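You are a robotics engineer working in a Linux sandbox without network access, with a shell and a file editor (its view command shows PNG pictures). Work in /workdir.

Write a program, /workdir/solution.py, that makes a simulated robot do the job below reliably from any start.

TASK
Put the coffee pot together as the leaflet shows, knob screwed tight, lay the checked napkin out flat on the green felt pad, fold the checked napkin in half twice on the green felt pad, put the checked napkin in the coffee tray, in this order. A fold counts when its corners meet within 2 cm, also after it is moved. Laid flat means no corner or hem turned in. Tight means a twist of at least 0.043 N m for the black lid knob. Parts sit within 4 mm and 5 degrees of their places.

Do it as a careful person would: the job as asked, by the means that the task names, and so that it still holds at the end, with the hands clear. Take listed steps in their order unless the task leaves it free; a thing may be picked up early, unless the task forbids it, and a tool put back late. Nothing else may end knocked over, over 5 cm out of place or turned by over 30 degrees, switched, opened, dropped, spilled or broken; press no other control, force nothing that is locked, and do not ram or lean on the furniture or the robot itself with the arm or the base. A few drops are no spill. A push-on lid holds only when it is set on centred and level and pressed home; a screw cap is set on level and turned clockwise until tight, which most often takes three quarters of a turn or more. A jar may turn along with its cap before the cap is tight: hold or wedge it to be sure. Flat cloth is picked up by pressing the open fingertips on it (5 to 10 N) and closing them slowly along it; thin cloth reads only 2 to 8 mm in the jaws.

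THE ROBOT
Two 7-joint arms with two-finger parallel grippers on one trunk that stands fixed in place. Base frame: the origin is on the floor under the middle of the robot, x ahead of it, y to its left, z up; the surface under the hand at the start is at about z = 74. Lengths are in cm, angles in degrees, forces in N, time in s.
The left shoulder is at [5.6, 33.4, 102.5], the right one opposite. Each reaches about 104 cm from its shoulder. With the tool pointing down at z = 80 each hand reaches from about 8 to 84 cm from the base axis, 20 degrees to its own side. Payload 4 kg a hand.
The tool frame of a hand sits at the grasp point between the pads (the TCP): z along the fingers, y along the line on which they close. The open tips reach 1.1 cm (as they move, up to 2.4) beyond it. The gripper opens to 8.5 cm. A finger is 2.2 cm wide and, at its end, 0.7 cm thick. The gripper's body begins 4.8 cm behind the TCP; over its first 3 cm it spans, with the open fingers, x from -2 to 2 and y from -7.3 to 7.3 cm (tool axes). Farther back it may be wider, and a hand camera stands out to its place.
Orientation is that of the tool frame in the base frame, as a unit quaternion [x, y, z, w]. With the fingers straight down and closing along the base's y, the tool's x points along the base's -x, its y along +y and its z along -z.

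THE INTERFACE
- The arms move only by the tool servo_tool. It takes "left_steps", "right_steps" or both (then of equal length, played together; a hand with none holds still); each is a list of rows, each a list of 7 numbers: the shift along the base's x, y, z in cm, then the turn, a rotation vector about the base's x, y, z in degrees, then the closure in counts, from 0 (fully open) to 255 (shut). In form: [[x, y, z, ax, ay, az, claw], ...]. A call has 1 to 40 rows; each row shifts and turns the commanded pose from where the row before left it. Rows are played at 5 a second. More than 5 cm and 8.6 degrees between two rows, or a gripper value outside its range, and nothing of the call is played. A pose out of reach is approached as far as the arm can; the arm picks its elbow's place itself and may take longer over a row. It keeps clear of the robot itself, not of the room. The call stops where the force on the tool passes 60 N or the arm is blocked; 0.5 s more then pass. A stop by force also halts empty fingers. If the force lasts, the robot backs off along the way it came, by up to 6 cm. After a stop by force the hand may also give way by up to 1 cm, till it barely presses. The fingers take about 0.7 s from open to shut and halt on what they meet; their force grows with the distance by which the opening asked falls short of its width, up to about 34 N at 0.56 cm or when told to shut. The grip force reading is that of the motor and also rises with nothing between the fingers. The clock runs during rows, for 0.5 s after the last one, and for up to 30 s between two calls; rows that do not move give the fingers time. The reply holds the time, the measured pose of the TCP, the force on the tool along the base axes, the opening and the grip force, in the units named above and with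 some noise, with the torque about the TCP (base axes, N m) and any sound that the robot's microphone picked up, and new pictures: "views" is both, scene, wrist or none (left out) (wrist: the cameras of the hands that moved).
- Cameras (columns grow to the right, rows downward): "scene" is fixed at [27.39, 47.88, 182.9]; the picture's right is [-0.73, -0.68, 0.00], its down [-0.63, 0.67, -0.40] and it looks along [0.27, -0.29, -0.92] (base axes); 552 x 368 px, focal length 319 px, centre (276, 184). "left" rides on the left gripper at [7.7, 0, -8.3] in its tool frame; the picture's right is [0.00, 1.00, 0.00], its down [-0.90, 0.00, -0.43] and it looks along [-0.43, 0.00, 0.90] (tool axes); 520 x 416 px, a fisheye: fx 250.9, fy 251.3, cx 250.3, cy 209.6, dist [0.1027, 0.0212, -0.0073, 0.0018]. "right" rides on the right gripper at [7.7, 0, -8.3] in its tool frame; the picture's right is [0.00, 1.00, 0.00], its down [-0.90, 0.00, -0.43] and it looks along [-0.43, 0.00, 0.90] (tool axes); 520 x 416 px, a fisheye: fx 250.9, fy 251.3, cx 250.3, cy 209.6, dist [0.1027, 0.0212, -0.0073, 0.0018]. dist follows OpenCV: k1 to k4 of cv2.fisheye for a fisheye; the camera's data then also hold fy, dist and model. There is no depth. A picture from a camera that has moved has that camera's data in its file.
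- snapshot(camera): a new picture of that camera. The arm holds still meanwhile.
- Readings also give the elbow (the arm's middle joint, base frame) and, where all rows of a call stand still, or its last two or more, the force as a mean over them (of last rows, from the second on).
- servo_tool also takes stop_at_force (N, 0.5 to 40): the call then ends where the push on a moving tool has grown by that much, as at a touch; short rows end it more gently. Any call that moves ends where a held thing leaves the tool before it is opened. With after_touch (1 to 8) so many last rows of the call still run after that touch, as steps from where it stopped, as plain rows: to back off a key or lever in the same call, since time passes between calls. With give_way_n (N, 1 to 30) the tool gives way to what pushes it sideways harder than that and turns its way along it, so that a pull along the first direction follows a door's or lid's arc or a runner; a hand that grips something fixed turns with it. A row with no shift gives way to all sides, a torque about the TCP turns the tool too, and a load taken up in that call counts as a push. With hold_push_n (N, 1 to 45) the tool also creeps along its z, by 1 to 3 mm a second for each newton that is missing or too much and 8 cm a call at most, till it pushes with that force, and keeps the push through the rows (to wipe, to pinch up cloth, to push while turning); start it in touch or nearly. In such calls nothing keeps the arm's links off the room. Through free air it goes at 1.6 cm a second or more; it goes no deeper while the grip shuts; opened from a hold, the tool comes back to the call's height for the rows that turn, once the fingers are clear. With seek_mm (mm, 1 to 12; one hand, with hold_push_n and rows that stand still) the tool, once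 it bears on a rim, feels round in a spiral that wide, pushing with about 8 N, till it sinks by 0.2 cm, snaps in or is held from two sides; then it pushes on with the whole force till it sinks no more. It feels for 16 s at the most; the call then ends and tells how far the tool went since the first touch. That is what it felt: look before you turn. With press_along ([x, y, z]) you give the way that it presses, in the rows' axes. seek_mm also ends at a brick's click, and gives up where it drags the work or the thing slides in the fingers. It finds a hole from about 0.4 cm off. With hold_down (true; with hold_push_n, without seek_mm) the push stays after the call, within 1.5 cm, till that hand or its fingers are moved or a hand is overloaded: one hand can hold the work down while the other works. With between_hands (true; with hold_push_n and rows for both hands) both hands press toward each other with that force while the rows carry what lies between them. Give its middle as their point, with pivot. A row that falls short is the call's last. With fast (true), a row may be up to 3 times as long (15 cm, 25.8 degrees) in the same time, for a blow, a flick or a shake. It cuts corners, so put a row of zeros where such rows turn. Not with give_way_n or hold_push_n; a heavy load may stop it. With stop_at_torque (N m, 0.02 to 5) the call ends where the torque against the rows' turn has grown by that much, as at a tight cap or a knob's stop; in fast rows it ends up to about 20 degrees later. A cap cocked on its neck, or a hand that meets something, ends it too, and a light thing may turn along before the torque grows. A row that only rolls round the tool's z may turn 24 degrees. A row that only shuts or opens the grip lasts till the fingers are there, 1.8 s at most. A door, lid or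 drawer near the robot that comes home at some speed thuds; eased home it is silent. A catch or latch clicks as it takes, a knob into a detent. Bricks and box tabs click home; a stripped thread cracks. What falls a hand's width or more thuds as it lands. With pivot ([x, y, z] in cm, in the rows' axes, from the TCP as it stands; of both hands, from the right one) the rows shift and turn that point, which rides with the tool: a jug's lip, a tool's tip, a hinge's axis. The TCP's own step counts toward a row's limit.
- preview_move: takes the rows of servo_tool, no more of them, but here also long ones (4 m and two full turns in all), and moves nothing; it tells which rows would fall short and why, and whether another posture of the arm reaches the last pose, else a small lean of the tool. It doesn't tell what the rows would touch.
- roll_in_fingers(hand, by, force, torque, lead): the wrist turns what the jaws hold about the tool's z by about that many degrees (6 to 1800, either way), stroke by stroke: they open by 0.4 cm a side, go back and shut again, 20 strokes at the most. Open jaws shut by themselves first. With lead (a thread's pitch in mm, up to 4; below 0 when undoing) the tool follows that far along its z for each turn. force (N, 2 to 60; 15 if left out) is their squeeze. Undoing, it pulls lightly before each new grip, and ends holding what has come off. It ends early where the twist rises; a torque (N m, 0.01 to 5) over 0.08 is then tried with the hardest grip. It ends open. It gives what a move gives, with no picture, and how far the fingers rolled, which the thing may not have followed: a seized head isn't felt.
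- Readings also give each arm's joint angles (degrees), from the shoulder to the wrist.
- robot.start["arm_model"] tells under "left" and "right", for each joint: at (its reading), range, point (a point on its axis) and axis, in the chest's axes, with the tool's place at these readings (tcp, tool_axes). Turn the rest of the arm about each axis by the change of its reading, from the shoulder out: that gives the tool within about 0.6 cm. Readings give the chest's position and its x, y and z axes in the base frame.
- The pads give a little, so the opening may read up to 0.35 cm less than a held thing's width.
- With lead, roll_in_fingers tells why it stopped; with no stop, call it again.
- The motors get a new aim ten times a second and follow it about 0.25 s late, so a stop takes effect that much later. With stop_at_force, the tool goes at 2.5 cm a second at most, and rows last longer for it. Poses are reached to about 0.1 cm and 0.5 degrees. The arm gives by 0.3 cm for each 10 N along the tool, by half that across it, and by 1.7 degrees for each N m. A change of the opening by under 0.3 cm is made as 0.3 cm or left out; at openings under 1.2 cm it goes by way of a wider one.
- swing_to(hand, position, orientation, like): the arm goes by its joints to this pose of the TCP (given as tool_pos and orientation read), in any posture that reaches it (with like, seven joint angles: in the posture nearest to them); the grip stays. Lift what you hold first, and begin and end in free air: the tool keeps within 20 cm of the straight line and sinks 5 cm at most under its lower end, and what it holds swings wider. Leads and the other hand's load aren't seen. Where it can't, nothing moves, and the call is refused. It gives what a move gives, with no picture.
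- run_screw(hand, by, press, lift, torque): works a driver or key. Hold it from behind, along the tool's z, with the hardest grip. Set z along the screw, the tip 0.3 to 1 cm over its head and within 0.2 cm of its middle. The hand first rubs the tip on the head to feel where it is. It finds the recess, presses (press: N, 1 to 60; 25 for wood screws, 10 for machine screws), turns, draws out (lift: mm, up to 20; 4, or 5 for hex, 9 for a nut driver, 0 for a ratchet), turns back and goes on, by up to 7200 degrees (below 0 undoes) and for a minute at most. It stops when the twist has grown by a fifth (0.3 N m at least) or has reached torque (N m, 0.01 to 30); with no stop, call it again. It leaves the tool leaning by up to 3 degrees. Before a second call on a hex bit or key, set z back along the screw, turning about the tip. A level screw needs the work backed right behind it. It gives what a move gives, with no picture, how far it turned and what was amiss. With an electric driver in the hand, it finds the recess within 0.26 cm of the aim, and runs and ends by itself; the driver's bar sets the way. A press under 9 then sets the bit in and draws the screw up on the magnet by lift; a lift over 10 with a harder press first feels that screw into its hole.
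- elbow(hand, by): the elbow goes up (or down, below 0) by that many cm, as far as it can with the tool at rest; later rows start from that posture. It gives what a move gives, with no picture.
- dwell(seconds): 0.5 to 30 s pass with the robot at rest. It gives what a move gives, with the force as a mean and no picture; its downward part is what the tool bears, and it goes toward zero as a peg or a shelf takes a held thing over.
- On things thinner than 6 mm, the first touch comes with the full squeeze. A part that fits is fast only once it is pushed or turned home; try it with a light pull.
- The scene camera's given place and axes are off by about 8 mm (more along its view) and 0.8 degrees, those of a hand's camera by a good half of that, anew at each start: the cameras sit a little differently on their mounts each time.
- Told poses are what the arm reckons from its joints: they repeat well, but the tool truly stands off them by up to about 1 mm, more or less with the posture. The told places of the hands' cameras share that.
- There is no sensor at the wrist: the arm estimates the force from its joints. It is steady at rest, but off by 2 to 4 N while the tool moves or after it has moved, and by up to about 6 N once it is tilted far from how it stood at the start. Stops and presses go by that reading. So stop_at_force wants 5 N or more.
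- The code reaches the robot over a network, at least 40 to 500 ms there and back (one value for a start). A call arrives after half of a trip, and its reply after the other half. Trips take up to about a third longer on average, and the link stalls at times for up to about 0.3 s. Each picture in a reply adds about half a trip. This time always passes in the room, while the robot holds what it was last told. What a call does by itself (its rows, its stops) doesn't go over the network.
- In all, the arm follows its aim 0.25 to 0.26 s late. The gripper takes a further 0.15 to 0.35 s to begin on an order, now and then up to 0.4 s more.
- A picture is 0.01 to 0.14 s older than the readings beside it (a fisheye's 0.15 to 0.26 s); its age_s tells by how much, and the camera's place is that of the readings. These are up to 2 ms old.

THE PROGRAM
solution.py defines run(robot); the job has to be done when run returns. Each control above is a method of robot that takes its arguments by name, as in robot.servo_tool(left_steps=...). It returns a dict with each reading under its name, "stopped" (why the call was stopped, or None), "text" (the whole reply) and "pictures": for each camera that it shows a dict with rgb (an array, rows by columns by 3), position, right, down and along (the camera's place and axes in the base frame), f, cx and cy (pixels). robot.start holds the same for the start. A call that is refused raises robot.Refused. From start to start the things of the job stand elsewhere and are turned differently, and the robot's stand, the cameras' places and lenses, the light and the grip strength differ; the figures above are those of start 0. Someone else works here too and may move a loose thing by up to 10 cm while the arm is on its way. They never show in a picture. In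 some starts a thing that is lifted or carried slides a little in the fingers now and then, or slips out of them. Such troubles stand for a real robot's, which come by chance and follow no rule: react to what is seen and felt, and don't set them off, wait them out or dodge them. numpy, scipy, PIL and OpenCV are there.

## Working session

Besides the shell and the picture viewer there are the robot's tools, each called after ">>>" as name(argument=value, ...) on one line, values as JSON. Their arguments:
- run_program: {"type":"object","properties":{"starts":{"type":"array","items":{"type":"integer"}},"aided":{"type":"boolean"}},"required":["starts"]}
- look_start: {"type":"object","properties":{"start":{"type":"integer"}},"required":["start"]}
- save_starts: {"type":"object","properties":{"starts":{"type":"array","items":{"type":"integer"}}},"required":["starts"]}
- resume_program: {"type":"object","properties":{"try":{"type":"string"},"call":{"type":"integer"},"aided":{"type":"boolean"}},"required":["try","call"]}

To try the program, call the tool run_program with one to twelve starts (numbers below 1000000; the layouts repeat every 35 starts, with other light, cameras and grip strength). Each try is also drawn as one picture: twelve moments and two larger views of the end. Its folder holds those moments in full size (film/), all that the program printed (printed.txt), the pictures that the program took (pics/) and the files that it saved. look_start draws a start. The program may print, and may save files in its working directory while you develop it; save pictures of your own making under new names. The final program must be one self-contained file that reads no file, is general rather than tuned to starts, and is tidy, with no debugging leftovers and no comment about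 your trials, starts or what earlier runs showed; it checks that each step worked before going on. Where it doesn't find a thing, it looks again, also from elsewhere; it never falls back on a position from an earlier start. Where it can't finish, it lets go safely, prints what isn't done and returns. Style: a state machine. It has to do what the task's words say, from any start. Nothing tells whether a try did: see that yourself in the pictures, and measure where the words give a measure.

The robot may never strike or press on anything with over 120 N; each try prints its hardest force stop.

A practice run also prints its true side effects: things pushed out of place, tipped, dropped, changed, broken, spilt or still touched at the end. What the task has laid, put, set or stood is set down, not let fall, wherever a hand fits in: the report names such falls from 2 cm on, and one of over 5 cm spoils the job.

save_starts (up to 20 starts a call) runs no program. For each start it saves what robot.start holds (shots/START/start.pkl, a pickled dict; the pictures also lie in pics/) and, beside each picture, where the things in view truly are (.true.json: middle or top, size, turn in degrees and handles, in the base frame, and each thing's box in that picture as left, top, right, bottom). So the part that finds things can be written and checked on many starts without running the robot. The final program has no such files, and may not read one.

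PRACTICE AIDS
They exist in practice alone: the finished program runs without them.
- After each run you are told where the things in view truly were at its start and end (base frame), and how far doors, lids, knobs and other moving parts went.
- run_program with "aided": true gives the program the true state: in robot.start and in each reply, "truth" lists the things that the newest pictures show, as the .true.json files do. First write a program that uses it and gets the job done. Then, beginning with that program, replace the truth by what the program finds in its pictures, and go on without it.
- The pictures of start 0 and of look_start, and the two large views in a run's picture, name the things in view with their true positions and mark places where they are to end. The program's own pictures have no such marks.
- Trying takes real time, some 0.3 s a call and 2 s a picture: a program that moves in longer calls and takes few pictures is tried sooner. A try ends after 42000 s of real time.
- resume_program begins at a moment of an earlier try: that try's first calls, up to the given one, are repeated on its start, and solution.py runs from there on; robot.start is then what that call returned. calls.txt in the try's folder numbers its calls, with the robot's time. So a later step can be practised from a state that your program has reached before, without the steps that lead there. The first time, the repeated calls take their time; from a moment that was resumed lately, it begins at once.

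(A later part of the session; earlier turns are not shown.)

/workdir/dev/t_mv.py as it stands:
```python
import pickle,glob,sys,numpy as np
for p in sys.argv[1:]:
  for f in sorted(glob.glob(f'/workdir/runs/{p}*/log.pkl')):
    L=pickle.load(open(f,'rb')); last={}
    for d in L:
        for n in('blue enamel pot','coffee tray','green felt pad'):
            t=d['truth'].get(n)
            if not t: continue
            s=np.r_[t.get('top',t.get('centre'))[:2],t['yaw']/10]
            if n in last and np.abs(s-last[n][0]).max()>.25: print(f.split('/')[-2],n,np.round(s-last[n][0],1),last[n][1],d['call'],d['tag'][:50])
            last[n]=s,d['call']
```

>>> run_program(starts=[178,183,184,175,182,180,176,187,188,189,190,191], aided=true)

```text
start 178: the program ran to its end; ended at 603 s after 210 calls; force stops 0; side effects: none; picture: runs/105_start178/film.png
truly, at the start (base frame, cm): blue enamel pot middle [65.5, 25.6, 80.0], turned 5.0 degrees; filter chamber middle [74.2, 49.6, 78.0], turned -169.0 degrees; coffee tamper middle [51.0, 38.2, 76.7], turned -113.0 degrees; water sieve middle [55.7, 50.9, 74.9], turned -74.0 degrees; enamel lid middle [47.4, 23.9, 75.5], turned 102.0 degrees; black lid knob middle [43.2, 39.4, 75.1], turned 148.0 degrees; checked napkin middle [47.8, -29.4, 75.9], its own corners [[45.2, -19.9, 74.1], [38.5, -26.3, 74.2], [52.6, -30.5, 77.5], [50.9, -24.6, 74.7]], 19% lying open; green felt pad top [58.0, 0.3, 74.4], turned -90.0 degrees; coffee tray top [77.7, -37.0, 74.5], turned -113.0 degrees
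truly, at the end (base frame, cm): blue enamel pot middle [65.5, 25.6, 80.0], turned 5.0 degrees; filter chamber middle [74.2, 49.6, 78.0], turned -169.0 degrees; coffee tamper middle [51.0, 38.2, 76.7], turned -113.0 degrees; water sieve middle [55.7, 50.9, 74.9], turned -74.0 degrees; enamel lid middle [47.5, 23.9, 75.5], turned 102.0 degrees; black lid knob middle [43.2, 39.4, 75.1], turned 148.0 degrees; checked napkin middle [77.8, -36.2, 74.8], its own corners [[87.5, -33.0, 75.1], [87.4, -32.3, 74.6], [87.0, -32.2, 74.9], [87.8, -32.8, 74.6]], 27% lying open; green felt pad top [58.0, 0.3, 74.4], turned -90.0 degrees; coffee tray top [77.7, -37.0, 74.5], turned -113.0 degrees; coffee tray middle [77.7, -37.0, 75.5], turned -113.0 degrees
lay_by_two: the fingers do not hold the cloth
lay_by_two: the fingers do not hold the cloth

start 183: the program ran to its end; ended at 1268 s after 441 calls; force stops 0; side effects: none; picture: runs/105_start183/film.png
truly, at the start (base frame, cm): blue enamel pot middle [70.8, 23.2, 80.0], turned 0.0 degrees; filter chamber middle [67.5, 35.0, 78.0], turned -90.0 degrees; coffee tamper middle [74.7, 47.2, 76.7], turned 142.0 degrees; water sieve middle [50.7, 42.6, 74.9], turned 95.0 degrees; enamel lid middle [52.0, 21.6, 75.5], turned -84.0 degrees; black lid knob middle [51.5, 30.7, 75.1], turned 150.0 degrees; checked napkin middle [51.8, -40.8, 75.6], its own corners [[45.0, -32.5, 74.1], [41.5, -40.5, 75.0], [62.3, -44.3, 74.2], [52.2, -35.5, 74.8]], 23% lying open; green felt pad top [58.0, -4.7, 74.4], turned -90.0 degrees; coffee tray top [87.5, -28.6, 74.5], turned -118.0 degrees
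truly, at the end (base frame, cm): blue enamel pot middle [70.8, 23.2, 80.0], turned 0.0 degrees; filter chamber middle [67.5, 35.0, 78.0], turned -90.0 degrees; coffee tamper middle [74.7, 47.2, 76.7], turned 142.0 degrees; water sieve middle [50.7, 42.6, 74.9], turned 95.0 degrees; enamel lid middle [52.0, 21.6, 75.5], turned -84.0 degrees; black lid knob middle [51.5, 30.7, 75.1], turned 150.0 degrees; checked napkin middle [47.9, -12.3, 74.7], its own corners [[55.0, -19.2, 75.5], [55.2, -19.9, 75.0], [55.0, -20.2, 75.1], [55.7, -19.0, 74.7]], 26% lying open; green felt pad top [58.0, -4.7, 74.4], turned -90.0 degrees; coffee tray top [87.5, -28.6, 74.5], turned -118.0 degrees
lay_by_two: the fingers do not hold the cloth
the corners of the fold do not meet
the corners of the fold do not meet
Not done: laying the napkin out flat; folding the napkin twice; putting the napkin in the tray.

start 184: the program ran to its end; ended at 1022 s after 314 calls; force stops 0; side effects: none; picture: runs/105_start184/film.png
truly, at the start (base frame, cm): blue enamel pot middle [65.2, 29.8, 80.0], turned 15.0 degrees; filter chamber middle [67.0, 51.6, 78.0], turned 1.0 degrees; coffee tamper middle [55.9, 44.4, 76.7], turned -82.0 degrees; water sieve middle [53.6, 57.3, 74.9], turned 31.0 degrees; enamel lid middle [43.4, 31.3, 75.5], turned -128.0 degrees; black lid knob middle [47.9, 42.5, 75.1], turned -133.0 degrees; checked napkin middle [49.0, -24.4, 76.2], its own corners [[44.4, -15.5, 74.1], [39.8, -23.6, 75.0], [56.9, -28.3, 74.5], [50.9, -19.0, 74.2]], 18% lying open; green felt pad top [58.0, 5.3, 74.4], turned -90.0 degrees; coffee tray top [76.8, -27.1, 74.5], turned -92.0 degrees; coffee tray middle [76.8, -27.1, 75.5], turned -92.0 degrees
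truly, at the end (base frame, cm): blue enamel pot middle [65.2, 29.8, 80.0], turned 15.0 degrees; filter chamber middle [67.0, 51.6, 78.0], turned 1.0 degrees; coffee tamper middle [55.9, 44.4, 76.7], turned -82.0 degrees; water sieve middle [53.6, 57.3, 74.9], turned 31.0 degrees; enamel lid middle [52.5, 32.7, 75.5], turned -127.0 degrees; black lid knob middle [47.9, 42.5, 75.1], turned -133.0 degrees; checked napkin middle [76.4, -26.5, 74.8], its own corners [[84.4, -19.8, 74.9], [84.3, -19.5, 74.6], [83.9, -19.5, 74.6], [84.4, -20.9, 75.0]], 26% lying open; green felt pad top [58.0, 5.3, 74.4], turned -90.0 degrees; coffee tray top [76.8, -27.1, 74.5], turned -92.0 degrees; coffee tray middle [76.8, -27.1, 75.5], turned -92.0 degrees
lay_by_two: the fingers do not hold the cloth
lay_by_two: the fingers do not hold the cloth
lay_by_two: the fingers do not hold the cloth
lay_by_two: the fingers do not hold the cloth

start 175: the program ran to its end; ended at 1559 s after 488 calls; force stops 0; side effects: none; picture: runs/105_start175/film.png
truly, at the start (base frame, cm): blue enamel pot middle [68.5, 41.0, 80.0], turned 4.0 degrees; filter chamber middle [67.9, 66.3, 78.0], turned -10.0 degrees; coffee tamper middle [57.4, 54.8, 76.7], turned -101.0 degrees; water sieve middle [46.2, 59.4, 74.9], turned 87.0 degrees; enamel lid middle [40.1, 39.5, 75.5], turned -43.0 degrees; black lid knob middle [46.9, 68.3, 75.1], turned 116.0 degrees; checked napkin middle [49.2, -12.9, 75.8], its own corners [[43.3, -4.1, 74.1], [40.6, -12.7, 74.6], [50.3, -15.0, 79.6], [51.6, -5.1, 74.1]], 20% lying open; green felt pad top [58.0, 15.3, 74.4], turned -90.0 degrees; coffee tray top [84.9, -15.4, 74.5], turned -112.0 degrees
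truly, at the end (base frame, cm): blue enamel pot middle [68.5, 41.0, 80.0], turned 4.0 degrees; filter chamber middle [67.9, 66.3, 78.0], turned -10.0 degrees; coffee tamper middle [57.4, 54.8, 76.7], turned -101.0 degrees; water sieve middle [46.2, 59.4, 74.9], turned 87.0 degrees; enamel lid middle [40.1, 39.5, 75.5], turned -43.0 degrees; black lid knob middle [46.9, 68.3, 75.1], turned 116.0 degrees; checked napkin middle [85.2, -15.3, 74.8], its own corners [[94.2, -9.7, 75.3], [93.3, -9.7, 75.4], [93.2, -10.4, 75.9], [94.4, -9.8, 74.6]], 27% lying open; green felt pad top [58.0, 15.3, 74.4], turned -90.0 degrees; coffee tray top [84.9, -15.4, 74.5], turned -112.0 degrees
lay_by_two: the fingers do not hold the cloth
the napkin does not lie folded in the tray

start 182: the program ran to its end; ended at 933 s after 317 calls; force stops 0; side effects: none; picture: runs/105_start182/film.png
truly, at the start (base frame, cm): blue enamel pot middle [68.4, 40.0, 80.0], turned -3.0 degrees; filter chamber middle [67.9, 52.7, 78.0], turned -81.0 degrees; coffee tamper middle [50.1, 54.6, 76.7], turned 36.0 degrees; water sieve middle [50.0, 67.5, 74.9], turned 104.0 degrees; enamel lid middle [46.3, 39.4, 75.5], turned -94.0 degrees; black lid knob middle [62.7, 63.2, 75.1], turned 28.0 degrees; checked napkin middle [48.9, -18.4, 76.1], its own corners [[41.9, -8.6, 74.1], [40.3, -19.7, 74.1], [50.7, -18.5, 80.0], [50.6, -11.0, 74.1]], 20% lying open; green felt pad top [58.0, 15.3, 74.4], turned -90.0 degrees; coffee tray top [75.4, -18.1, 74.5], turned -87.0 degrees; leaflet middle [91.1, 34.0, 87.3], turned -91.0 degrees
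truly, at the end (base frame, cm): blue enamel pot middle [68.4, 40.0, 80.0], turned -3.0 degrees; filter chamber middle [67.9, 52.7, 78.0], turned -81.0 degrees; coffee tamper middle [50.1, 54.6, 76.7], turned 36.0 degrees; water sieve middle [50.0, 67.5, 74.9], turned 104.0 degrees; enamel lid middle [46.3, 39.4, 75.5], turned -94.0 degrees; black lid knob middle [62.7, 63.2, 75.1], turned 28.0 degrees; checked napkin middle [48.3, 7.1, 74.7], its own corners [[55.2, -0.9, 74.9], [56.0, 0.0, 74.5], [55.6, -0.1, 74.5], [54.6, -0.9, 74.9]], 27% lying open; green felt pad top [58.0, 15.3, 74.4], turned -90.0 degrees; coffee tray top [75.4, -18.1, 74.5], turned -87.0 degrees
the corners of the fold do not meet
the corners of the fold do not meet
Not done: laying the napkin out flat; folding the napkin twice; putting the napkin in the tray.

start 180: the program ran to its end; ended at 444 s after 157 calls; force stops 0; side effects: none; picture: runs/105_start180/film.png
truly, at the start (base frame, cm): blue enamel pot middle [67.5, 29.8, 80.0], turned 24.0 degrees; filter chamber middle [75.0, 46.5, 78.0], turned 94.0 degrees; coffee tamper middle [61.5, 45.4, 76.7], turned 124.0 degrees; water sieve middle [51.8, 60.1, 74.9], turned -166.0 degrees; enamel lid middle [47.2, 35.0, 75.5], turned -18.0 degrees; black lid knob middle [51.9, 47.5, 75.1], turned -37.0 degrees; checked napkin middle [56.9, -21.4, 75.5], its own corners [[49.5, -11.1, 74.5], [47.5, -18.6, 75.4], [66.1, -27.6, 74.1], [58.1, -14.6, 75.8]], 24% lying open; green felt pad top [63.0, 5.3, 74.4], turned -90.0 degrees; coffee tray top [89.7, -28.6, 74.5], turned -68.0 degrees
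truly, at the end (base frame, cm): blue enamel pot middle [67.5, 29.8, 80.0], turned 24.0 degrees; filter chamber middle [75.0, 46.5, 78.0], turned 94.0 degrees; coffee tamper middle [61.5, 45.4, 76.7], turned 124.0 degrees; water sieve middle [51.8, 60.1, 74.9], turned -166.0 degrees; enamel lid middle [47.2, 35.0, 75.5], turned -18.0 degrees; black lid knob middle [51.9, 47.5, 75.1], turned -37.0 degrees; checked napkin middle [90.1, -28.4, 74.8], its own corners [[94.4, -18.8, 75.4], [94.5, -19.6, 75.3], [94.6, -19.5, 75.4], [94.8, -19.3, 74.9]], 26% lying open; green felt pad top [63.0, 5.3, 74.4], turned -90.0 degrees; coffee tray top [89.7, -28.6, 74.5], turned -68.0 degrees

start 176: the program ran to its end; ended at 906 s after 286 calls; force stops 0; side effects: none; picture: runs/105_start176/film.png
truly, at the start (base frame, cm): blue enamel pot middle [65.6, 41.9, 80.0], turned -3.0 degrees; filter chamber middle [72.8, 59.4, 78.0], turned 3.0 degrees; coffee tamper middle [58.7, 53.6, 76.7], turned -78.0 degrees; water sieve middle [44.7, 63.5, 74.9], turned 30.0 degrees; enamel lid middle [44.8, 42.1, 75.5], turned -172.0 degrees; black lid knob middle [55.6, 72.8, 75.1], turned -65.0 degrees; checked napkin middle [49.9, -21.1, 75.7], its own corners [[43.6, -12.6, 74.4], [40.6, -18.7, 75.1], [61.1, -23.3, 74.1], [53.5, -15.2, 74.1]], 23% lying open; green felt pad top [58.0, 15.3, 74.4], turned -90.0 degrees; coffee tray top [83.2, -15.6, 74.5], turned -86.0 degrees
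truly, at the end (base frame, cm): blue enamel pot middle [65.6, 41.9, 80.0], turned -3.0 degrees; filter chamber middle [72.8, 59.4, 78.0], turned 3.0 degrees; coffee tamper middle [58.7, 53.6, 76.7], turned -78.0 degrees; water sieve middle [44.7, 63.5, 74.9], turned 30.0 degrees; enamel lid middle [44.8, 42.1, 75.5], turned -172.0 degrees; checked napkin middle [83.8, -15.7, 74.8], its own corners [[88.5, -6.5, 74.6], [89.3, -7.6, 75.2], [89.1, -7.0, 75.1], [89.1, -6.8, 74.6]], 26% lying open; green felt pad top [58.0, 15.3, 74.4], turned -90.0 degrees; coffee tray top [83.2, -15.6, 74.5], turned -86.0 degrees
lay_by_two: the fingers do not hold the cloth
lay_by_two: the fingers do not hold the cloth

start 187: the program ran to its end; ended at 564 s after 188 calls; force stops 0; side effects: none; picture: runs/105_start187/film.png
truly, at the start (base frame, cm): blue enamel pot middle [67.4, 30.2, 80.0], turned 17.0 degrees; filter chamber middle [75.6, 51.2, 78.0], turned -141.0 degrees; coffee tamper middle [59.3, 46.1, 76.7], turned -99.0 degrees; water sieve middle [44.9, 54.4, 74.9], turned 83.0 degrees; enamel lid middle [42.7, 31.5, 75.5], turned -109.0 degrees; black lid knob middle [63.1, 57.4, 75.1], turned 155.0 degrees; checked napkin middle [49.5, -29.6, 75.7], its own corners [[39.5, -21.4, 74.1], [39.2, -28.6, 74.8], [57.7, -30.1, 74.1], [49.8, -23.4, 74.6]], 23% lying open; green felt pad top [58.0, 5.3, 74.4], turned -90.0 degrees; coffee tray top [85.5, -26.0, 74.5], turned -93.0 degrees
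truly, at the end (base frame, cm): blue enamel pot middle [67.4, 30.2, 80.0], turned 17.0 degrees; filter chamber middle [75.6, 51.2, 78.0], turned -141.0 degrees; coffee tamper middle [59.3, 46.1, 76.7], turned -99.0 degrees; water sieve middle [44.9, 54.4, 74.9], turned 83.0 degrees; enamel lid middle [42.7, 31.5, 75.5], turned -109.0 degrees; checked napkin middle [86.8, -26.3, 74.9], its own corners [[93.4, -18.9, 74.9], [93.4, -18.5, 74.7], [93.7, -18.0, 74.6], [93.1, -18.2, 74.6]], 26% lying open; green felt pad top [58.0, 5.3, 74.4], turned -90.0 degrees; coffee tray top [85.5, -26.0, 74.5], turned -93.0 degrees

start 188: the program ran to its end; ended at 801 s after 268 calls; force stops 0; side effects: none; picture: runs/105_start188/film.png
truly, at the start (base frame, cm): blue enamel pot middle [63.7, 44.4, 80.0], turned -17.0 degrees; filter chamber middle [73.7, 63.9, 78.0], turned 22.0 degrees; coffee tamper middle [54.6, 68.2, 76.7], turned -154.0 degrees; water sieve middle [44.7, 54.9, 74.9], turned -95.0 degrees; enamel lid middle [43.6, 42.0, 75.5], turned 95.0 degrees; black lid knob middle [55.3, 58.0, 75.1], turned 154.0 degrees; checked napkin middle [51.6, -18.9, 75.7], its own corners [[46.5, -10.7, 74.1], [41.6, -17.0, 75.5], [56.3, -21.3, 74.1], [54.8, -14.6, 74.1]], 24% lying open; green felt pad top [58.0, 15.3, 74.4], turned -90.0 degrees; coffee tray top [74.3, -21.2, 74.5], turned -93.0 degrees
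truly, at the end (base frame, cm): blue enamel pot middle [63.7, 44.4, 80.0], turned -17.0 degrees; filter chamber middle [73.7, 63.9, 78.0], turned 22.0 degrees; coffee tamper middle [54.6, 68.2, 76.7], turned -154.0 degrees; water sieve middle [44.7, 54.9, 74.9], turned -95.0 degrees; enamel lid middle [42.9, 43.0, 75.5], turned 93.0 degrees; black lid knob middle [55.3, 58.0, 75.1], turned 154.0 degrees; checked napkin middle [74.6, -20.5, 74.8], its own corners [[81.6, -12.9, 74.6], [82.2, -15.3, 75.5], [81.9, -13.6, 75.2], [82.3, -13.5, 74.7]], 26% lying open; green felt pad top [58.0, 15.3, 74.4], turned -90.0 degrees; coffee tray top [74.3, -21.2, 74.5], turned -93.0 degrees; coffee tray middle [74.3, -21.2, 75.5], turned -93.0 degrees
lay_by_two: the fingers do not hold the cloth

start 189: the program ran to its end; ended at 1107 s after 357 calls; force stops 0; side effects: none; picture: runs/105_start189/film.png
truly, at the start (base frame, cm): blue enamel pot middle [65.1, 20.4, 80.0], turned 8.0 degrees; filter chamber middle [66.8, 35.6, 78.0], turned -86.0 degrees; coffee tamper middle [63.9, 48.9, 76.7], turned -88.0 degrees; water sieve middle [51.6, 49.4, 74.9], turned 11.0 degrees; enamel lid middle [44.1, 27.0, 75.5], turned 164.0 degrees; black lid knob middle [53.7, 31.8, 75.1], turned -87.0 degrees; checked napkin middle [47.7, -38.5, 76.0], its own corners [[40.4, -29.7, 74.1], [37.3, -39.1, 74.7], [58.4, -42.7, 74.1], [52.2, -31.3, 75.6]], 28% lying open; green felt pad top [58.0, -4.7, 74.4], turned -90.0 degrees; coffee tray top [78.9, -39.7, 74.5], turned -99.0 degrees
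truly, at the end (base frame, cm): blue enamel pot middle [65.1, 20.4, 80.0], turned 8.0 degrees; filter chamber middle [66.8, 35.6, 78.0], turned -86.0 degrees; water sieve middle [51.6, 49.4, 74.9], turned 11.0 degrees; enamel lid middle [44.1, 27.0, 75.5], turned 164.0 degrees; black lid knob middle [53.7, 31.8, 75.1], turned -87.0 degrees; checked napkin middle [79.4, -39.4, 74.8], its own corners [[87.3, -32.8, 74.9], [87.2, -33.3, 75.5], [87.4, -33.8, 75.4], [87.5, -32.2, 74.6]], 26% lying open; green felt pad top [58.0, -4.7, 74.4], turned -90.0 degrees; coffee tray top [78.9, -39.7, 74.5], turned -99.0 degrees
the corners of the fold do not meet

start 190: the program ran to its end; ended at 733 s after 259 calls; force stops 0; side effects: none; picture: runs/105_start190/film.png
truly, at the start (base frame, cm): blue enamel pot middle [66.5, 32.0, 80.0], turned 174.0 degrees; filter chamber middle [69.5, 45.6, 78.0], turned -89.0 degrees; coffee tamper middle [42.1, 45.3, 76.7], turned -6.0 degrees; water sieve middle [56.1, 52.1, 74.9], turned 142.0 degrees; enamel lid middle [44.5, 28.3, 75.5], turned -124.0 degrees; black lid knob middle [74.5, 57.0, 75.1], turned -22.0 degrees; checked napkin middle [48.4, -28.6, 75.8], its own corners [[40.6, -19.2, 74.1], [37.6, -28.3, 74.1], [56.3, -29.8, 74.1], [48.0, -24.2, 75.7]], 26% lying open; green felt pad top [58.0, 5.3, 74.4], turned -90.0 degrees; coffee tray top [89.0, -19.6, 74.5], turned -99.0 degrees
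truly, at the end (base frame, cm): blue enamel pot middle [66.5, 32.0, 80.0], turned 174.0 degrees; filter chamber middle [69.5, 45.6, 78.0], turned -89.0 degrees; coffee tamper middle [42.1, 45.3, 76.7], turned -6.0 degrees; water sieve middle [56.1, 52.1, 74.9], turned 142.0 degrees; enamel lid middle [44.4, 29.3, 75.5], turned -130.0 degrees; black lid knob middle [74.5, 57.0, 75.1], turned -22.0 degrees; checked napkin middle [89.9, -19.9, 74.8], its own corners [[96.1, -12.1, 75.0], [96.8, -13.0, 75.6], [97.0, -12.4, 74.8], [97.1, -12.2, 75.4]], 26% lying open; green felt pad top [58.0, 5.3, 74.4], turned -90.0 degrees; coffee tray top [89.0, -19.6, 74.5], turned -99.0 degrees
lay_by_two: the fingers do not hold the cloth
lay_by_two: the fingers do not hold the cloth
lay_by_two: the fingers do not hold the cloth
lay_by_two: the fingers do not hold the cloth

start 191: the program ran to its end; ended at 1151 s after 376 calls; force stops 0; side effects: none; picture: runs/105_start191/film.png
truly, at the start (base frame, cm): blue enamel pot middle [60.8, 32.5, 80.0], turned 100.0 degrees; filter chamber middle [67.7, 55.5, 78.0], turned -172.0 degrees; coffee tamper middle [54.2, 58.2, 76.7], turned 33.0 degrees; water sieve middle [46.1, 42.8, 74.9], turned -103.0 degrees; enamel lid middle [42.9, 29.1, 75.5], turned 75.0 degrees; black lid knob middle [40.4, 58.2, 75.1], turned 112.0 degrees; checked napkin middle [51.0, -24.2, 75.6], its own corners [[43.1, -16.3, 74.1], [40.8, -23.6, 75.4], [60.7, -28.3, 74.1], [53.3, -19.2, 75.9]], 26% lying open; green felt pad top [58.0, 5.3, 74.4], turned -90.0 degrees; coffee tray top [84.9, -28.4, 74.5], turned -95.0 degrees
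truly, at the end (base frame, cm): blue enamel pot middle [60.8, 32.5, 80.0], turned 100.0 degrees; filter chamber middle [67.7, 55.5, 78.0], turned -172.0 degrees; coffee tamper middle [54.2, 58.2, 76.7], turned 33.0 degrees; water sieve middle [46.1, 42.8, 74.9], turned -103.0 degrees; enamel lid middle [42.9, 29.1, 75.5], turned 75.0 degrees; black lid knob middle [40.4, 58.2, 75.1], turned 112.0 degrees; checked napkin middle [85.9, -29.1, 74.8], its own corners [[91.7, -20.9, 74.6], [92.3, -21.8, 75.5], [92.4, -21.0, 75.1], [92.0, -20.9, 74.6]], 26% lying open; green felt pad top [58.0, 5.3, 74.4], turned -90.0 degrees; coffee tray top [84.9, -28.4, 74.5], turned -95.0 degrees
lay_by_two: the fingers do not hold the cloth
the corners of the fold do not meet
```

```bash
cd /workdir/dev; python3 t_fo.py 105; cat t_fo.py
```

```text
105/175 L[ 1.9 -0.5  0.8] R[-0.3 -1.3 -0.2] | g0.21,0.21 n[ 1.4  0.5  0.0] f[-0.4 -2.5  0.0] d[-1.5 -1.0  0.1] =3.5 | g0.28 3.9 22.0 22.5 25.3 L[-0.3  0.6  0.6] R[ 0.2  0.1  0.9] | g0.21,0.21 n[ 0.1 -0.1 -0.4] f[-0.3 -0.3 -0.7] d[ 0.1  1.0  0.5] =1.6 | g0.32 1.1 0.7 0.7 1.9
105/176 L[ 0.5 -0.1  0.0] R[-0.2 -0.5  0.1] | g0.19,0.19 n[ 0.3  0.1 -0.1] f[-0.1 -0.5  0.0] d[-0.2 -0.5  0.5] =1.0 | g0.32 1.0 1.5 1.6 1.5
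105/178 L[-0.3  0.4  0.4] R[ 0.4  0.3  0.8] | g0.25,0.2 n[ 0.2  0.2  0.1] f[-0.3 -0.4  0.0] d[ 0.1 -0.8  0.0] =1.1 | g0.35 1.1 1.2 1.2 1.0
105/180 L[-0.2  0.9  1.0] R[ 0.2  0.8  0.0] | g0.19,0.19 n[ 0.5  0.1  0.0] f[-1.0  0.0 -0.5] d[ 0.4  0.0  0.3] =1.3 | g0.35 1.1 1.0 1.0 0.8
105/182 L[ 0.4 -0.2  0.2] R[ 0.0 -0.8  0.4] | g0.2,0.2 n[ 0.9  0.0  0.0] f[-0.3 -0.5  0.1] d[-0.7 -0.3  0.2] =1.4 L[-0.4  0.6  0.0] R[-0.2 -1.0  0.0] | g0.41,0.2 n[ 0.6  0.0  0.0] f[-0.4 -0.1  0.0] d[-0.9 -0.8  0.4] =1.7
105/183 L[-0.1  0.0  1.3] R[-0.1 -0.6  0.5] | g0.23,0.19 n[-0.2 -0.7  0.3] f[-0.1 -0.1 -0.7] d[-0.4  0.2  0.8] =1.4 L[ 0.3 -0.1  0.3] R[-0.1 -0.7  0.8] | g0.19,0.23 n[ 0.7  0.2 -0.8] f[-0.2 -0.3  0.1] d[ 0.2  0.9  0.0] =1.4
105/184 L[ 0.4  0.1  0.0] R[ 0.2 -0.6  0.3] | g0.24,0.2 n[ 0.6  0.0 -0.1] f[-0.2  0.3  0.0] d[-0.3 -0.2  0.3] =0.8 | g0.4 0.6 1.1 1.1 1.5
105/187 L[ 0.9  0.7  0.4] R[ 0.6  0.0  0.1] | g0.27,0.24 n[ 0.1  0.2  0.1] f[-0.4  0.7  0.0] d[ 0.2  0.0  0.2] =0.8 | g0.41 0.9 1.0 1.0 1.0
105/188 L[ 0.9 -0.4  0.3] R[-0.4 -1.7  0.0] | g0.25,0.21 n[ 1.6  0.1 -0.4] f[-0.4 -0.8  0.0] d[-0.8 -0.6  0.6] =2.3 | g0.32 2.0 2.5 2.5 2.6
105/189 L[-0.1  1.7 -0.1] R[ 1.5  0.8  0.5] | g0.2,0.2 n[ 0.5  1.2 -0.2] f[-1.4 -0.6  0.1] d[ 0.2  0.6  0.2] =1.9 L[ 0.1 -0.3  0.2] R[-0.5 -0.7  0.0] | g0.2,0.2 n[ 0.5  0.4  0.0] f[-0.4 -0.2  0.1] d[-0.6 -0.2  0.4] =1.3 | g0.36 1.2 1.6 1.6 1.8
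105/190 L[ 0.0  0.7  0.6] R[-0.4 -0.6  0.9] | g0.2,0.2 n[ 0.4  0.3 -1.2] f[-0.4  0.2 -0.6] d[ 0.2  0.8  0.3] =1.3 | g0.35 1.4 1.5 1.5 1.3
105/191 L[ 0.2 -0.6  1.9] R[ 0.2 -0.4  0.7] | g0.2,0.2 n[ 0.7 -0.3 -0.2] f[-0.2 -0.8  0.0] d[-0.8 -1.1  0.1] =1.8 L[ 0.4  0.0  0.9] R[ 0.4 -0.2  1.0] | g0.2,0.2 n[ 0.2 -0.6 -0.6] f[-0.2  0.5  0.0] d[-0.2 -0.5  0.7] =1.1 | g0.32 1.1 1.2 1.2 1.4
L [ 0.2  0.0  0.4] [ 0.6  0.6  0.5]
R [ 0.0 -0.6  0.4] [ 0.5  0.6  0.4]
2 [-0.2 -0.2  0.3] [ 0.5  0.6  0.2]
import sys,re,glob,numpy as np
np.set_printoptions(precision=1,suppress=True,linewidth=200,floatmode='fixed',sign=' ')
def C(l):
    m=re.findall(r'\[\[.*?\]\]',l)[-1]; return np.array([float(x) for x in re.findall(r'-?\d+\.?\d*',m)]).reshape(-1,3)
sp=lambda c:'%.1f'%np.linalg.norm(c[:,None]-c,axis=-1).max()
A={'L':[],'R':[],'2':[]}
for d in sorted(sum([glob.glob('../runs/%s_start*'%r) for r in sys.argv[1:]],[]),key=lambda s:(s.split('_')[0],int(s.split('start')[1]))):
    L=[l for l in open(d+'/log.txt') if re.search(r'\] (TRIAL|FOLD|TRAY)',l)]
    out=d[8:].replace('_start','/').ljust(7)
    for k,l in enumerate(L):
        if 'TRIAL in' not in l: continue
        c0=C(L[k-1]); n=L[k-1].split()[1]; S={}
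        for x in L[k+1:]:
            w=x.split(); S[w[2] if w[1]=='TRIAL' else 'after']=x
            if w[1]!='TRIAL': break
        if 'after' not in S or 'shut' not in S: continue
        o=np.argsort(c0[:,0]); near,far=o[:2],o[2:]; c=C(S['after']); g=re.findall(r'shut \[(.*?)\]',S['shut'])[0].replace(' ','')
        if n=='FOLD0' and 'down' in S:
            near=near[np.argsort(-c0[near,1])]; far=far[np.argsort(-c0[far,1])]
            for j,s in enumerate('LR'): e=c[near[j]]-c[far[j]]; A[s].append(e); out+=f' {s}{e}'
        elif n=='FOLD1' and 'down' in S:
            e=c[near].mean(0)-c[far].mean(0); A['2'].append(e)
            out+=f' | g{g} n{c[near[0]]-c[near[1]]} f{c[far[0]]-c[far[1]]} d{e} ={sp(c)}'
        elif n=='FOLD2':
            out+=' | g'+g.split(',')[1]+' '+' '.join(sp(C(S[t])) for t in('shut','towed','low','after') if t in S)
        else: out+=' miss'
    print(out)
for k,v in A.items(): print(k,np.median(v,0),np.std(v,0))
```

```bash
cd /workdir/dev; python3 t_sm.py 105; python3 t_mv.py 105
```

```text
105/175  1 2 2x 2 (2,28^,5^,7)Q (2,30^,6^,9)S4 2 (3,15^,8^,4)S5 (4,16^,3,8)Q 2 (3,15^,4^,4)S1 (3,4^,3^,7)OK 1 2 2 2 2 2 2 (1^,35^,1,17)2 (7,6^,25^,4)S1 (7,4^,4^,5)OK
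105/176  1 2 2x 2x 1 2 2 2 (6^,1,17,8)S0 (6^,2,16,8)S0 (7^,1,16,7)2 (4,2^,8,14^)S0 (4,2^,8,5^)OK
105/178  1 2x 2x 2 2 (7,1,7,7)S0 (8,0,6,7)OK
105/180  1 2 (4,3,22^,3)S1 (3,2,6^,3)OK
105/182  1 2 (2,11^,8^,7)Q (5,12^,8^,7)S0 (4,2^,6,6)OK 1 1 1 2 2 2 2 (2,7^,7,8^)S0 (3,2^,6,4^)OK
105/183  1 2 2 2x 1 2 2 (2,24^,2^,13)2 (12,3,20^,7)2 (6,19^,8,15)S4 (5,7,7,12)Q (6,7,8,12)S0 (6,6,7,11)2 (6,8,23^,6)S1 (5,7,12,8)S0 (7,7,11,7)OK 1 1 2 2 (6,8^,2^,6)2 (4,8,9^,6)S0 (5,8,2^,7)OK
105/184  1 2 2x 2x 2 2x 1 2x 1 2 2 (1,6,3,6)2 (1,9^,7,4)S0 (2,4^,6,2)OK
105/187  1 1 2 2 (4,8^,9^,8)S0 (4,2^,2^,8)OK
105/188  1 2 2 2x 2 2 2 (7^,2,7,2)2 (3,6,7,4)S0 (4,6,7,5)OK
105/189  1 2 2 (10,4^,10^,4)S0 (8,3^,4^,5)OK 1 1 1 1 1 1 2 2 (17^,7^,1,5)Q (16^,7^,2,5)S1 (5^,6,3,5)OK
105/190  1 2x 2 2x 2x 2x 2 2 (3,9,7^,11)S0 (2,6,6^,6)OK
105/191  1 2 2x 2 (6,5^,21^,4^)Q (5,6,21^,4^)2 (6,17^,4^,10)Q (7,18^,5^,10)S0 (6,4^,3^,6)OK 1 1 2 2 (4,22^,2^,10)Q (6,24^,3^,20)S5 (4,20^,2^,21)Q (4,20^,2,12^)S0 (4,8^,1,8)OK
```

```bash
cd /workdir; for s in 188 175 189; do echo == $s; grep -E "FOLD[012]|TRAY|TRIAL top|TRIAL down|TRIAL shut" runs/105_start$s/log.txt | cut -c1-330; done
```

```text
== 188
[492|1171] FOLD0 gaps 43.95 hems [30.99 30.89 31.16 31.74] miss [0.43 0.66 0.75 0.42] 0.51 [[73.1 29.7 74.5] [74.8 -0.8 74.5] [43.3 -2.6 74.5] [42.7 28.8 74.6]]
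[550|1256] TRIAL shut [0.15, 0.15] [[65.3 28.7 74.5] [66.2 -1.8 74.5] [35.3 -2.7 75.7] [34.8 27.9 75.2]]
[559|1295] TRIAL top [[55.01 28.42] [55.83 -2.05]] [[54.2 28.7 74.5] [56.2 -1.3 74.5] [47.1 -3.6 86.1] [47.  27.6 86.6]]
[567|1321] TRIAL down [0.15, 0.15] [[54.5 28.8 74.5] [56.2 -1.3 74.5] [55.2 -2.7 76.9] [54.7 27.5 77.5]]
[585|1340] FOLD1 gaps [1.03 1.75] hems [15.68 31.73 15.51 31.72] miss [0.37 0.54 0.51 0.05] 0.62 [[54.5 28.8 74.5] [56.2 -1.3 74.5] [55.8 -3.  74.5] [55.4 28.4 74.8]]
[587|1343] FOLD1 gaps [1.03 1.75] hems [15.63 31.86 15.53 31.94] miss [0.39 0.69 0.5  0.14] 0.49 [[54.5 28.8 74.5] [56.2 -1.3 74.5] [55.8 -3.  74.5] [55.4 28.4 74.8]]
[608|1383] FOLD1 gaps [0.88 1.63] hems [31.28 15.38 31.56 15.44] miss [0.54 0.4  0.07 0.31] 0.63 [[73.4  8.2 74.5] [43.8  6.1 74.5] [42.2  6.4 74.5] [73.1  7.4 74.7]]
[658|1457] TRIAL shut [0.25, 0.21] [[65.5  1.3 74.5] [35.6  1.2 75.8] [33.8  1.5 75.7] [65.2  0.5 74.7]]
[667|1498] TRIAL top [[55.74 15.42] [55.19 -0.14]] [[55.   0.4 74.5] [45.8  0.5 86.2] [47.1  1.1 87. ] [54.6 -0.4 74.7]]
[674|1531] TRIAL down [0.21, 0.21] [[55.   0.4 74.5] [52.9 -0.2 76.8] [54.4  0.  76.9] [54.6 -0.4 74.8]]
[692|1552] FOLD2 gaps 2.26 hems [15.78 16.08 15.73 16.17] miss [0.6  0.56 0.15 0.25] 0.54 [[55.   0.4 74.5] [53.2 -0.7 75.3] [54.8 -0.6 74.9] [54.6 -0.4 74.5]]
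[700|1562] FOLD2 gaps 2.26 hems [15.69 16.15 15.87 16.22] miss [0.56 0.55 0.2  0.35] 0.36 [[55.   0.4 74.5] [53.2 -0.7 75.3] [54.8 -0.6 74.9] [54.6 -0.4 74.5]]
[721|1638] FOLD2 gaps 2.22 hems [16.24 15.81 16.04 15.61] miss [0.7  0.09 0.41 0.44] 0.43 [[50.4  6.9 74.5] [49.3  8.7 75.2] [49.5  7.1 74.9] [49.6  7.3 74.5]]
[753|1716] TRIAL shut [2.79, 0.32] [[35.7  3.1 76.4] [34.3  4.4 75.9] [34.7  3.2 76.6] [34.8  3.4 76.3]]
[790|1893] TRAY 0.92 2.63 [[ 81.6 -12.9  74.6] [ 82.2 -15.3  75.5] [ 81.9 -13.6  75.2] [ 82.3 -13.5  74.7]] 252.76 0.64 [ 0.57 -0.1 ] Rectangle(centre=array([ 74.63555145, -20.53462601]), yaw=-3.0128173828125, size=array([16.75312996, 16.05146408]))
== 175
[506|1027] FOLD0 gaps 43.54 hems [30.3  30.61 31.28 31.27] miss [0.18 0.46 0.26 0.78] 0.52 [[44.  -0.9 74.5] [42.9 30.1 74.6] [73.7 28.1 76. ] [73.4 -0.9 76.7]]
[567|1103] TRIAL shut [0.12, 0.12] [[35.7 -2.7 75.8] [35.4 27.6 75.3] [66.2 25.6 76. ] [65.4 -3.4 76.8]]
[576|1135] TRIAL top [[55.16 26.96] [56.17 -3.94]] [[47.3 -3.6 86.1] [47.4 27.7 86.3] [55.1 26.  76. ] [55.2 -2.9 76.8]]
[584|1158] TRIAL down [0.12, 0.12] [[55.2 -4.5 76.9] [54.6 25.3 77.5] [55.6 26.4 74.9] [56.1 -3.1 75. ]]
[603|1180] FOLD1 gaps [1.35 2.12] hems [15.21 31.38 15.6  31.24] miss [0.39 0.69 0.17 0.4 ] 0.40 [[55.7 -4.8 74.9] [57.3 25.7 76.3] [55.4 26.2 75.5] [56.  -3.5 75.1]]
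[606|1182] FOLD1 gaps [1.35 2.12] hems [15.17 31.36 15.58 31.26] miss [0.43 0.82 0.1  0.29] 0.46 [[55.7 -4.8 74.9] [57.3 25.7 76.3] [55.4 26.2 75.5] [56.  -3.5 75.1]]
[627|1237] FOLD1 gaps [1.1  2.31] hems [31.11 16.35 31.31 15.27] miss [0.23 0.3  0.17 0.67] 0.56 [[42.6  6.6 75. ] [73.3  7.3 74.7] [73.5  9.6 74.6] [43.7  6.6 75.1]]
[667|1305] TRIAL shut [0.21, 0.21] [[34.8  1.5 75.7] [65.8  0.3 74.6] [66.1  2.7 74.5] [35.8  1.3 75.7]]
[675|1346] TRIAL top [[56.61 16.04] [56.41 -0.55]] [[47.   1.1 86.3] [55.8 -0.9 74.7] [56.4  1.6 74.6] [46.5  1.  86. ]]
[682|1370] TRIAL down [0.23, 0.16] [[55.1 -0.5 76.8] [56.  -0.9 74.8] [56.5  1.6 74.6] [54.6 -0.4 76.8]]
[701|1389] FOLD2 gaps 3.47 hems [15.79 16.74 15.42 15.98] miss [0.56 0.46 0.18 0.41] 0.33 [[55.8  0.  74.6] [56.4 -0.5 74.5] [56.8  2.  74.5] [54.4 -0.5 74.6]]
[710|1398] FOLD2 gaps 3.47 hems [15.78 16.73 15.4  16.  ] miss [0.61 0.41 0.24 0.34] 0.37 [[55.8  0.  74.6] [56.4 -0.5 74.5] [56.8  2.  74.5] [54.4 -0.5 74.6]]
[733|1457] FOLD2 gaps 3.54 hems [16.63 15.57 15.95 15.72] miss [0.45 0.1  0.42 0.61] 0.35 [[49.7  8.  74.6] [49.3  7.4 74.5] [51.8  7.  74.5] [49.2  9.4 74.6]]
[767|1511] TRIAL shut [2.83, 0.28] [[34.6  4.1 75.7] [34.3  3.5 76. ] [36.7  2.3 74.5] [34.   5.  75.1]]
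[805|1674] TRAY 0.41 25.27 [[ 93.7 -10.7  74.7] [ 94.1  -9.6  74.6] [ 69.8 -16.5  74.1] [ 93.5 -13.6  74.6]] 261.86 0.42 [0.39 1.85] Rectangle(centre=array([ 83.16712952, -14.78083897]), yaw=-14.420768737792969, size=array([19.42934799, 16.13785934]))
[1262|2949] FOLD0 gaps 44.27 hems [31.37 31.65 31.87 31.42] miss [0.65 0.37 0.32 0.37] 0.70 [[43.8 31.3 74.5] [42.2  0.1 74.5] [73.5 -1.1 75.5] [75.2 29.6 75.5]]
[1306|3010] TRIAL shut [0.12, 0.12] [[35.7 27.9 75.8] [35.4 -2.5 75.5] [66.9 -2.2 75.4] [66.7 28.5 75.5]]
[1314|3042] TRIAL top [[56.43 28.42] [55.67 -3.08]] [[47.1 28.4 86.2] [47.1 -3.2 86. ] [55.6 -2.6 75.5] [56.3 27.8 75.5]]
[1324|3073] TRIAL down [0.12, 0.12] [[55.4 26.3 78.2] [54.7 -2.9 76.6] [55.7 -2.8 74.5] [56.4 27.8 75.4]]
[1342|3094] FOLD1 gaps [0.9  0.93] hems [15.31 31.62 15.49 31.16] miss [0.05 0.07 0.27 0.15] 0.41 [[56.2 28.5 75.7] [55.9 -2.7 75.4] [55.7 -2.8 74.5] [56.5 27.9 75.1]]
[1345|3097] FOLD1 gaps [0.9  0.93] hems [15.31 31.56 15.46 31.15] miss [0.06 0.06 0.34 0.15] 0.78 [[56.2 28.5 75.7] [55.9 -2.7 75.4] [55.7 -2.8 74.5] [56.5 27.9 75.1]]
[1367|3160] FOLD1 gaps [0.46 0.78] hems [31.2  15.54 31.03 15.41] miss [0.1  0.23 0.14 0.29] 0.32 [[73.6  8.1 75.7] [42.7  6.5 74.9] [42.8  6.7 74.5] [73.2  7.8 75.1]]
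[1407|3221] TRIAL shut [0.21, 0.21] [[65.9  0.5 75.7] [34.9  0.8 75.9] [35.   1.  75.6] [65.5  0.2 75.1]]
[1415|3256] TRIAL top [[56.   15.88] [56.89  0.22]] [[56.1  0.  75.7] [47.3  0.4 86.5] [47.6  0.9 86.5] [55.7 -0.3 75.1]]
[1422|3283] TRIAL down [0.21, 0.21] [[56.3 -0.1 74.9] [55.5  0.1 76.9] [56.1  0.6 76.8] [55.9 -0.4 74.5]]
[1442|3304] FOLD2 gaps 1.57 hems [15.7  16.47 15.92 15.83] miss [0.25 0.21 0.79 0.35] 0.15 [[56.2 -0.5 75.2] [56.2  0.3 75.1] [56.1  0.4 75.5] [55.9 -0.8 74.5]]
[1451|3313] FOLD2 gaps 1.57 hems [15.65 16.44 16.   15.82] miss [0.22 0.26 0.83 0.34] 0.15 [[56.2 -0.5 75.2] [56.2  0.3 75.1] [56.1  0.4 75.5] [55.9 -0.8 74.5]]
[1473|3373] FOLD2 gaps 1.43 hems [16.28 15.69 15.72 15.55] miss [0.13 0.69 0.21 0.23] 0.19 [[49.4  7.2 75.2] [50.2  7.3 75.1] [50.2  7.4 75.5] [49.2  7.6 74.5]]
[1508|3448] TRIAL shut [2.81, 0.32] [[34.7  3.  76. ] [35.4  3.  76.1] [35.3  3.1 76.1] [34.4  3.3 75.7]]
[1547|3643] TRAY 0.96 1.87 [[ 94.2  -9.7  75.3] [ 93.3  -9.7  75.4] [ 93.2 -10.4  75.9] [ 94.4  -9.8  74.6]] 251.66 0.65 [ 0.13 -0.1 ] Rectangle(centre=array([ 84.99758148, -15.27183247]), yaw=-12.295280456542969, size=array([16.54431343, 16.11402512]))
== 189
[251|472] FOLD0 gaps 43.36 hems [31.55 31.15 31.17 31.44] miss [0.83 0.37 0.24 0.38] 0.37 [[ 73.3 -20.4  76. ] [ 43.  -21.3  74.5] [ 42.3   9.7  74.6] [ 73.3   9.7  75.6]]
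[295|532] TRIAL shut [0.12, 0.16] [[ 65.7 -22.5  75.9] [ 35.4 -22.4  75.2] [ 35.6   7.9  75.7] [ 66.4   7.6  75.6]]
[303|562] TRIAL top [[ 55.45   7.59] [ 55.49 -23.24]] [[ 54.3 -23.1  75.9] [ 47.3 -22.8  86.3] [ 47.    8.3  86.2] [ 55.6   6.6  75.6]]
[311|589] TRIAL down [0.16, 0.16] [[ 54.7 -23.2  75.1] [ 54.9 -23.1  76.6] [ 54.8   6.1  78.2] [ 55.8   6.6  75.6]]
[329|609] FOLD1 gaps [1.71 1.77] hems [15.72 32.14 15.56 31.9 ] miss [0.19 1.07 0.33 0.41] 0.62 [[ 54.8 -23.2  74.7] [ 56.3 -22.4  75.2] [ 55.6   8.3  75.5] [ 55.7   6.6  75.6]]
[332|611] FOLD1 gaps [1.71 1.77] hems [15.72 31.73 15.65 31.78] miss [0.28 0.64 0.36 0.46] 0.78 [[ 54.8 -23.2  74.7] [ 56.3 -22.4  75.2] [ 55.6   8.3  75.5] [ 55.7   6.6  75.6]]
[353|671] FOLD1 gaps [1.56 1.79] hems [31.32 15.56 31.97 15.69] miss [0.63 0.45 0.34 0.34] 0.71 [[ 42.5 -12.7  74.7] [ 43.5 -14.1  75.2] [ 73.6 -12.2  75.1] [ 72.1 -12.5  75.4]]
[406|766] TRIAL shut [0.2, 0.2] [[ 34.2 -18.   74.6] [ 34.9 -19.4  75.6] [ 65.7 -20.7  75.1] [ 64.1 -20.9  75.4]]
[415|807] TRIAL top [[ 55.85  -5.21] [ 55.7  -21.09]] [[ 47.8 -17.9  86.4] [ 46.8 -19.8  86.5] [ 55.4 -20.9  75.1] [ 53.9 -21.   75.4]]
[422|834] TRIAL down [0.2, 0.2] [[ 55.7 -19.5  76. ] [ 54.3 -21.1  76.9] [ 55.5 -20.9  74.7] [ 54.1 -21.4  74.9]]
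[440|856] FOLD2 gaps 1.92 hems [15.83 15.8  15.94 15.88] miss [0.3  0.58 0.4  0.25] 0.40 [[ 55.4 -19.8  74.8] [ 54.9 -21.   75. ] [ 55.6 -20.7  74.7] [ 54.2 -21.3  74.8]]
[798|1919] FOLD0 gaps 43.50 hems [31.07 30.72 31.06 31.79] miss [0.51 0.6  0.12 0.52] 0.36 [[ 41.7   8.9  74.5] [ 42.4 -21.3  76.2] [ 73.2 -21.1  74.8] [ 73.    9.2  74.8]]
[861|2014] TRIAL shut [0.16, 0.12] [[ 35.3   7.7  75.6] [ 35.2 -22.7  75.3] [ 66.5 -22.4  74.9] [ 66.5   8.   74.8]]
[869|2052] TRIAL top [[ 55.45   7.49] [ 55.19 -23.06]] [[ 47.    7.9  86.2] [ 47.2 -23.3  86.4] [ 55.6 -22.4  75. ] [ 55.7   7.6  74.8]]
[877|2092] TRIAL down [0.16, 0.12] [[ 54.9   5.8  78. ] [ 54.6 -23.3  76.7] [ 55.5 -22.4  74.9] [ 56.4   7.9  74.8]]
[896|2119] FOLD1 gaps [0.37 0.86] hems [15.44 31.34 15.43 32.34] miss [0.59 0.12 0.15 0.16] 0.41 [[ 56.5   7.5  74.9] [ 55.1 -23.5  74.5] [ 55.6 -22.8  74.5] [ 56.4   7.8  74.7]]
[898|2122] FOLD1 gaps [0.37 0.86] hems [15.39 31.27 15.46 32.41] miss [0.37 0.09 0.12 0.32] 0.45 [[ 56.5   7.5  74.9] [ 55.1 -23.5  74.5] [ 55.6 -22.8  74.5] [ 56.4   7.8  74.7]]
[920|2190] FOLD1 gaps [0.41 0.86] hems [31.14 15.5  32.13 15.38] miss [0.42 0.15 0.21 0.46] 0.52 [[ 73.4 -12.8  74.9] [ 42.7 -13.4  74.5] [ 43.4 -13.9  74.5] [ 73.7 -12.6  74.7]]
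[960|2249] TRIAL shut [0.2, 0.2] [[ 65.2 -20.7  74.9] [ 34.6 -18.9  75.7] [ 35.4 -19.2  75.8] [ 65.6 -20.5  74.7]]
[968|2284] TRIAL top [[ 56.31  -4.49] [ 56.08 -20.24]] [[ 55.6 -20.6  74.9] [ 47.3 -19.4  86.7] [ 46.9 -19.7  86.6] [ 56.  -20.4  74.7]]
[976|2310] TRIAL down [0.2, 0.2] [[ 55.6 -20.6  75. ] [ 55.1 -20.3  76.9] [ 54.8 -20.4  77. ] [ 56.  -20.4  74.7]]
[994|2329] FOLD2 gaps 1.31 hems [15.49 16.01 15.95 15.8 ] miss [0.31 0.4  0.27 0.14] 0.30 [[ 55.8 -20.5  74.7] [ 55.6 -20.4  75.1] [ 55.1 -20.8  75.1] [ 56.2 -20.3  74.6]]
[1003|2338] FOLD2 gaps 1.31 hems [15.53 15.91 16.01 15.88] miss [0.31 0.51 0.23 0.23] 0.22 [[ 55.8 -20.5  74.7] [ 55.6 -20.4  75.1] [ 55.1 -20.8  75.1] [ 56.2 -20.3  74.6]]
[1026|2401] FOLD2 gaps 1.31 hems [16.06 15.89 16.04 15.34] miss [0.51 0.2  0.29 0.47] 0.32 [[ 49.7 -12.7  74.7] [ 49.8 -12.6  75.1] [ 49.3 -12.   75.1] [ 49.8 -13.1  74.6]]
[1060|2465] TRIAL shut [2.81, 0.36] [[ 34.5 -17.   76.1] [ 34.4 -16.9  76.1] [ 34.  -16.4  75.9] [ 34.7 -17.3  76.3]]
[1097|2601] TRAY 0.95 1.79 [[ 87.3 -32.8  74.9] [ 87.2 -33.3  75.5] [ 87.4 -33.8  75.4] [ 87.5 -32.2  74.6]] 256.57 0.45 [ 0.32 -0.45] Rectangle(centre=array([ 79.42816162, -39.3764801 ]), yaw=-4.398689270019531, size=array([16.68148804, 16.16378975]))
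```

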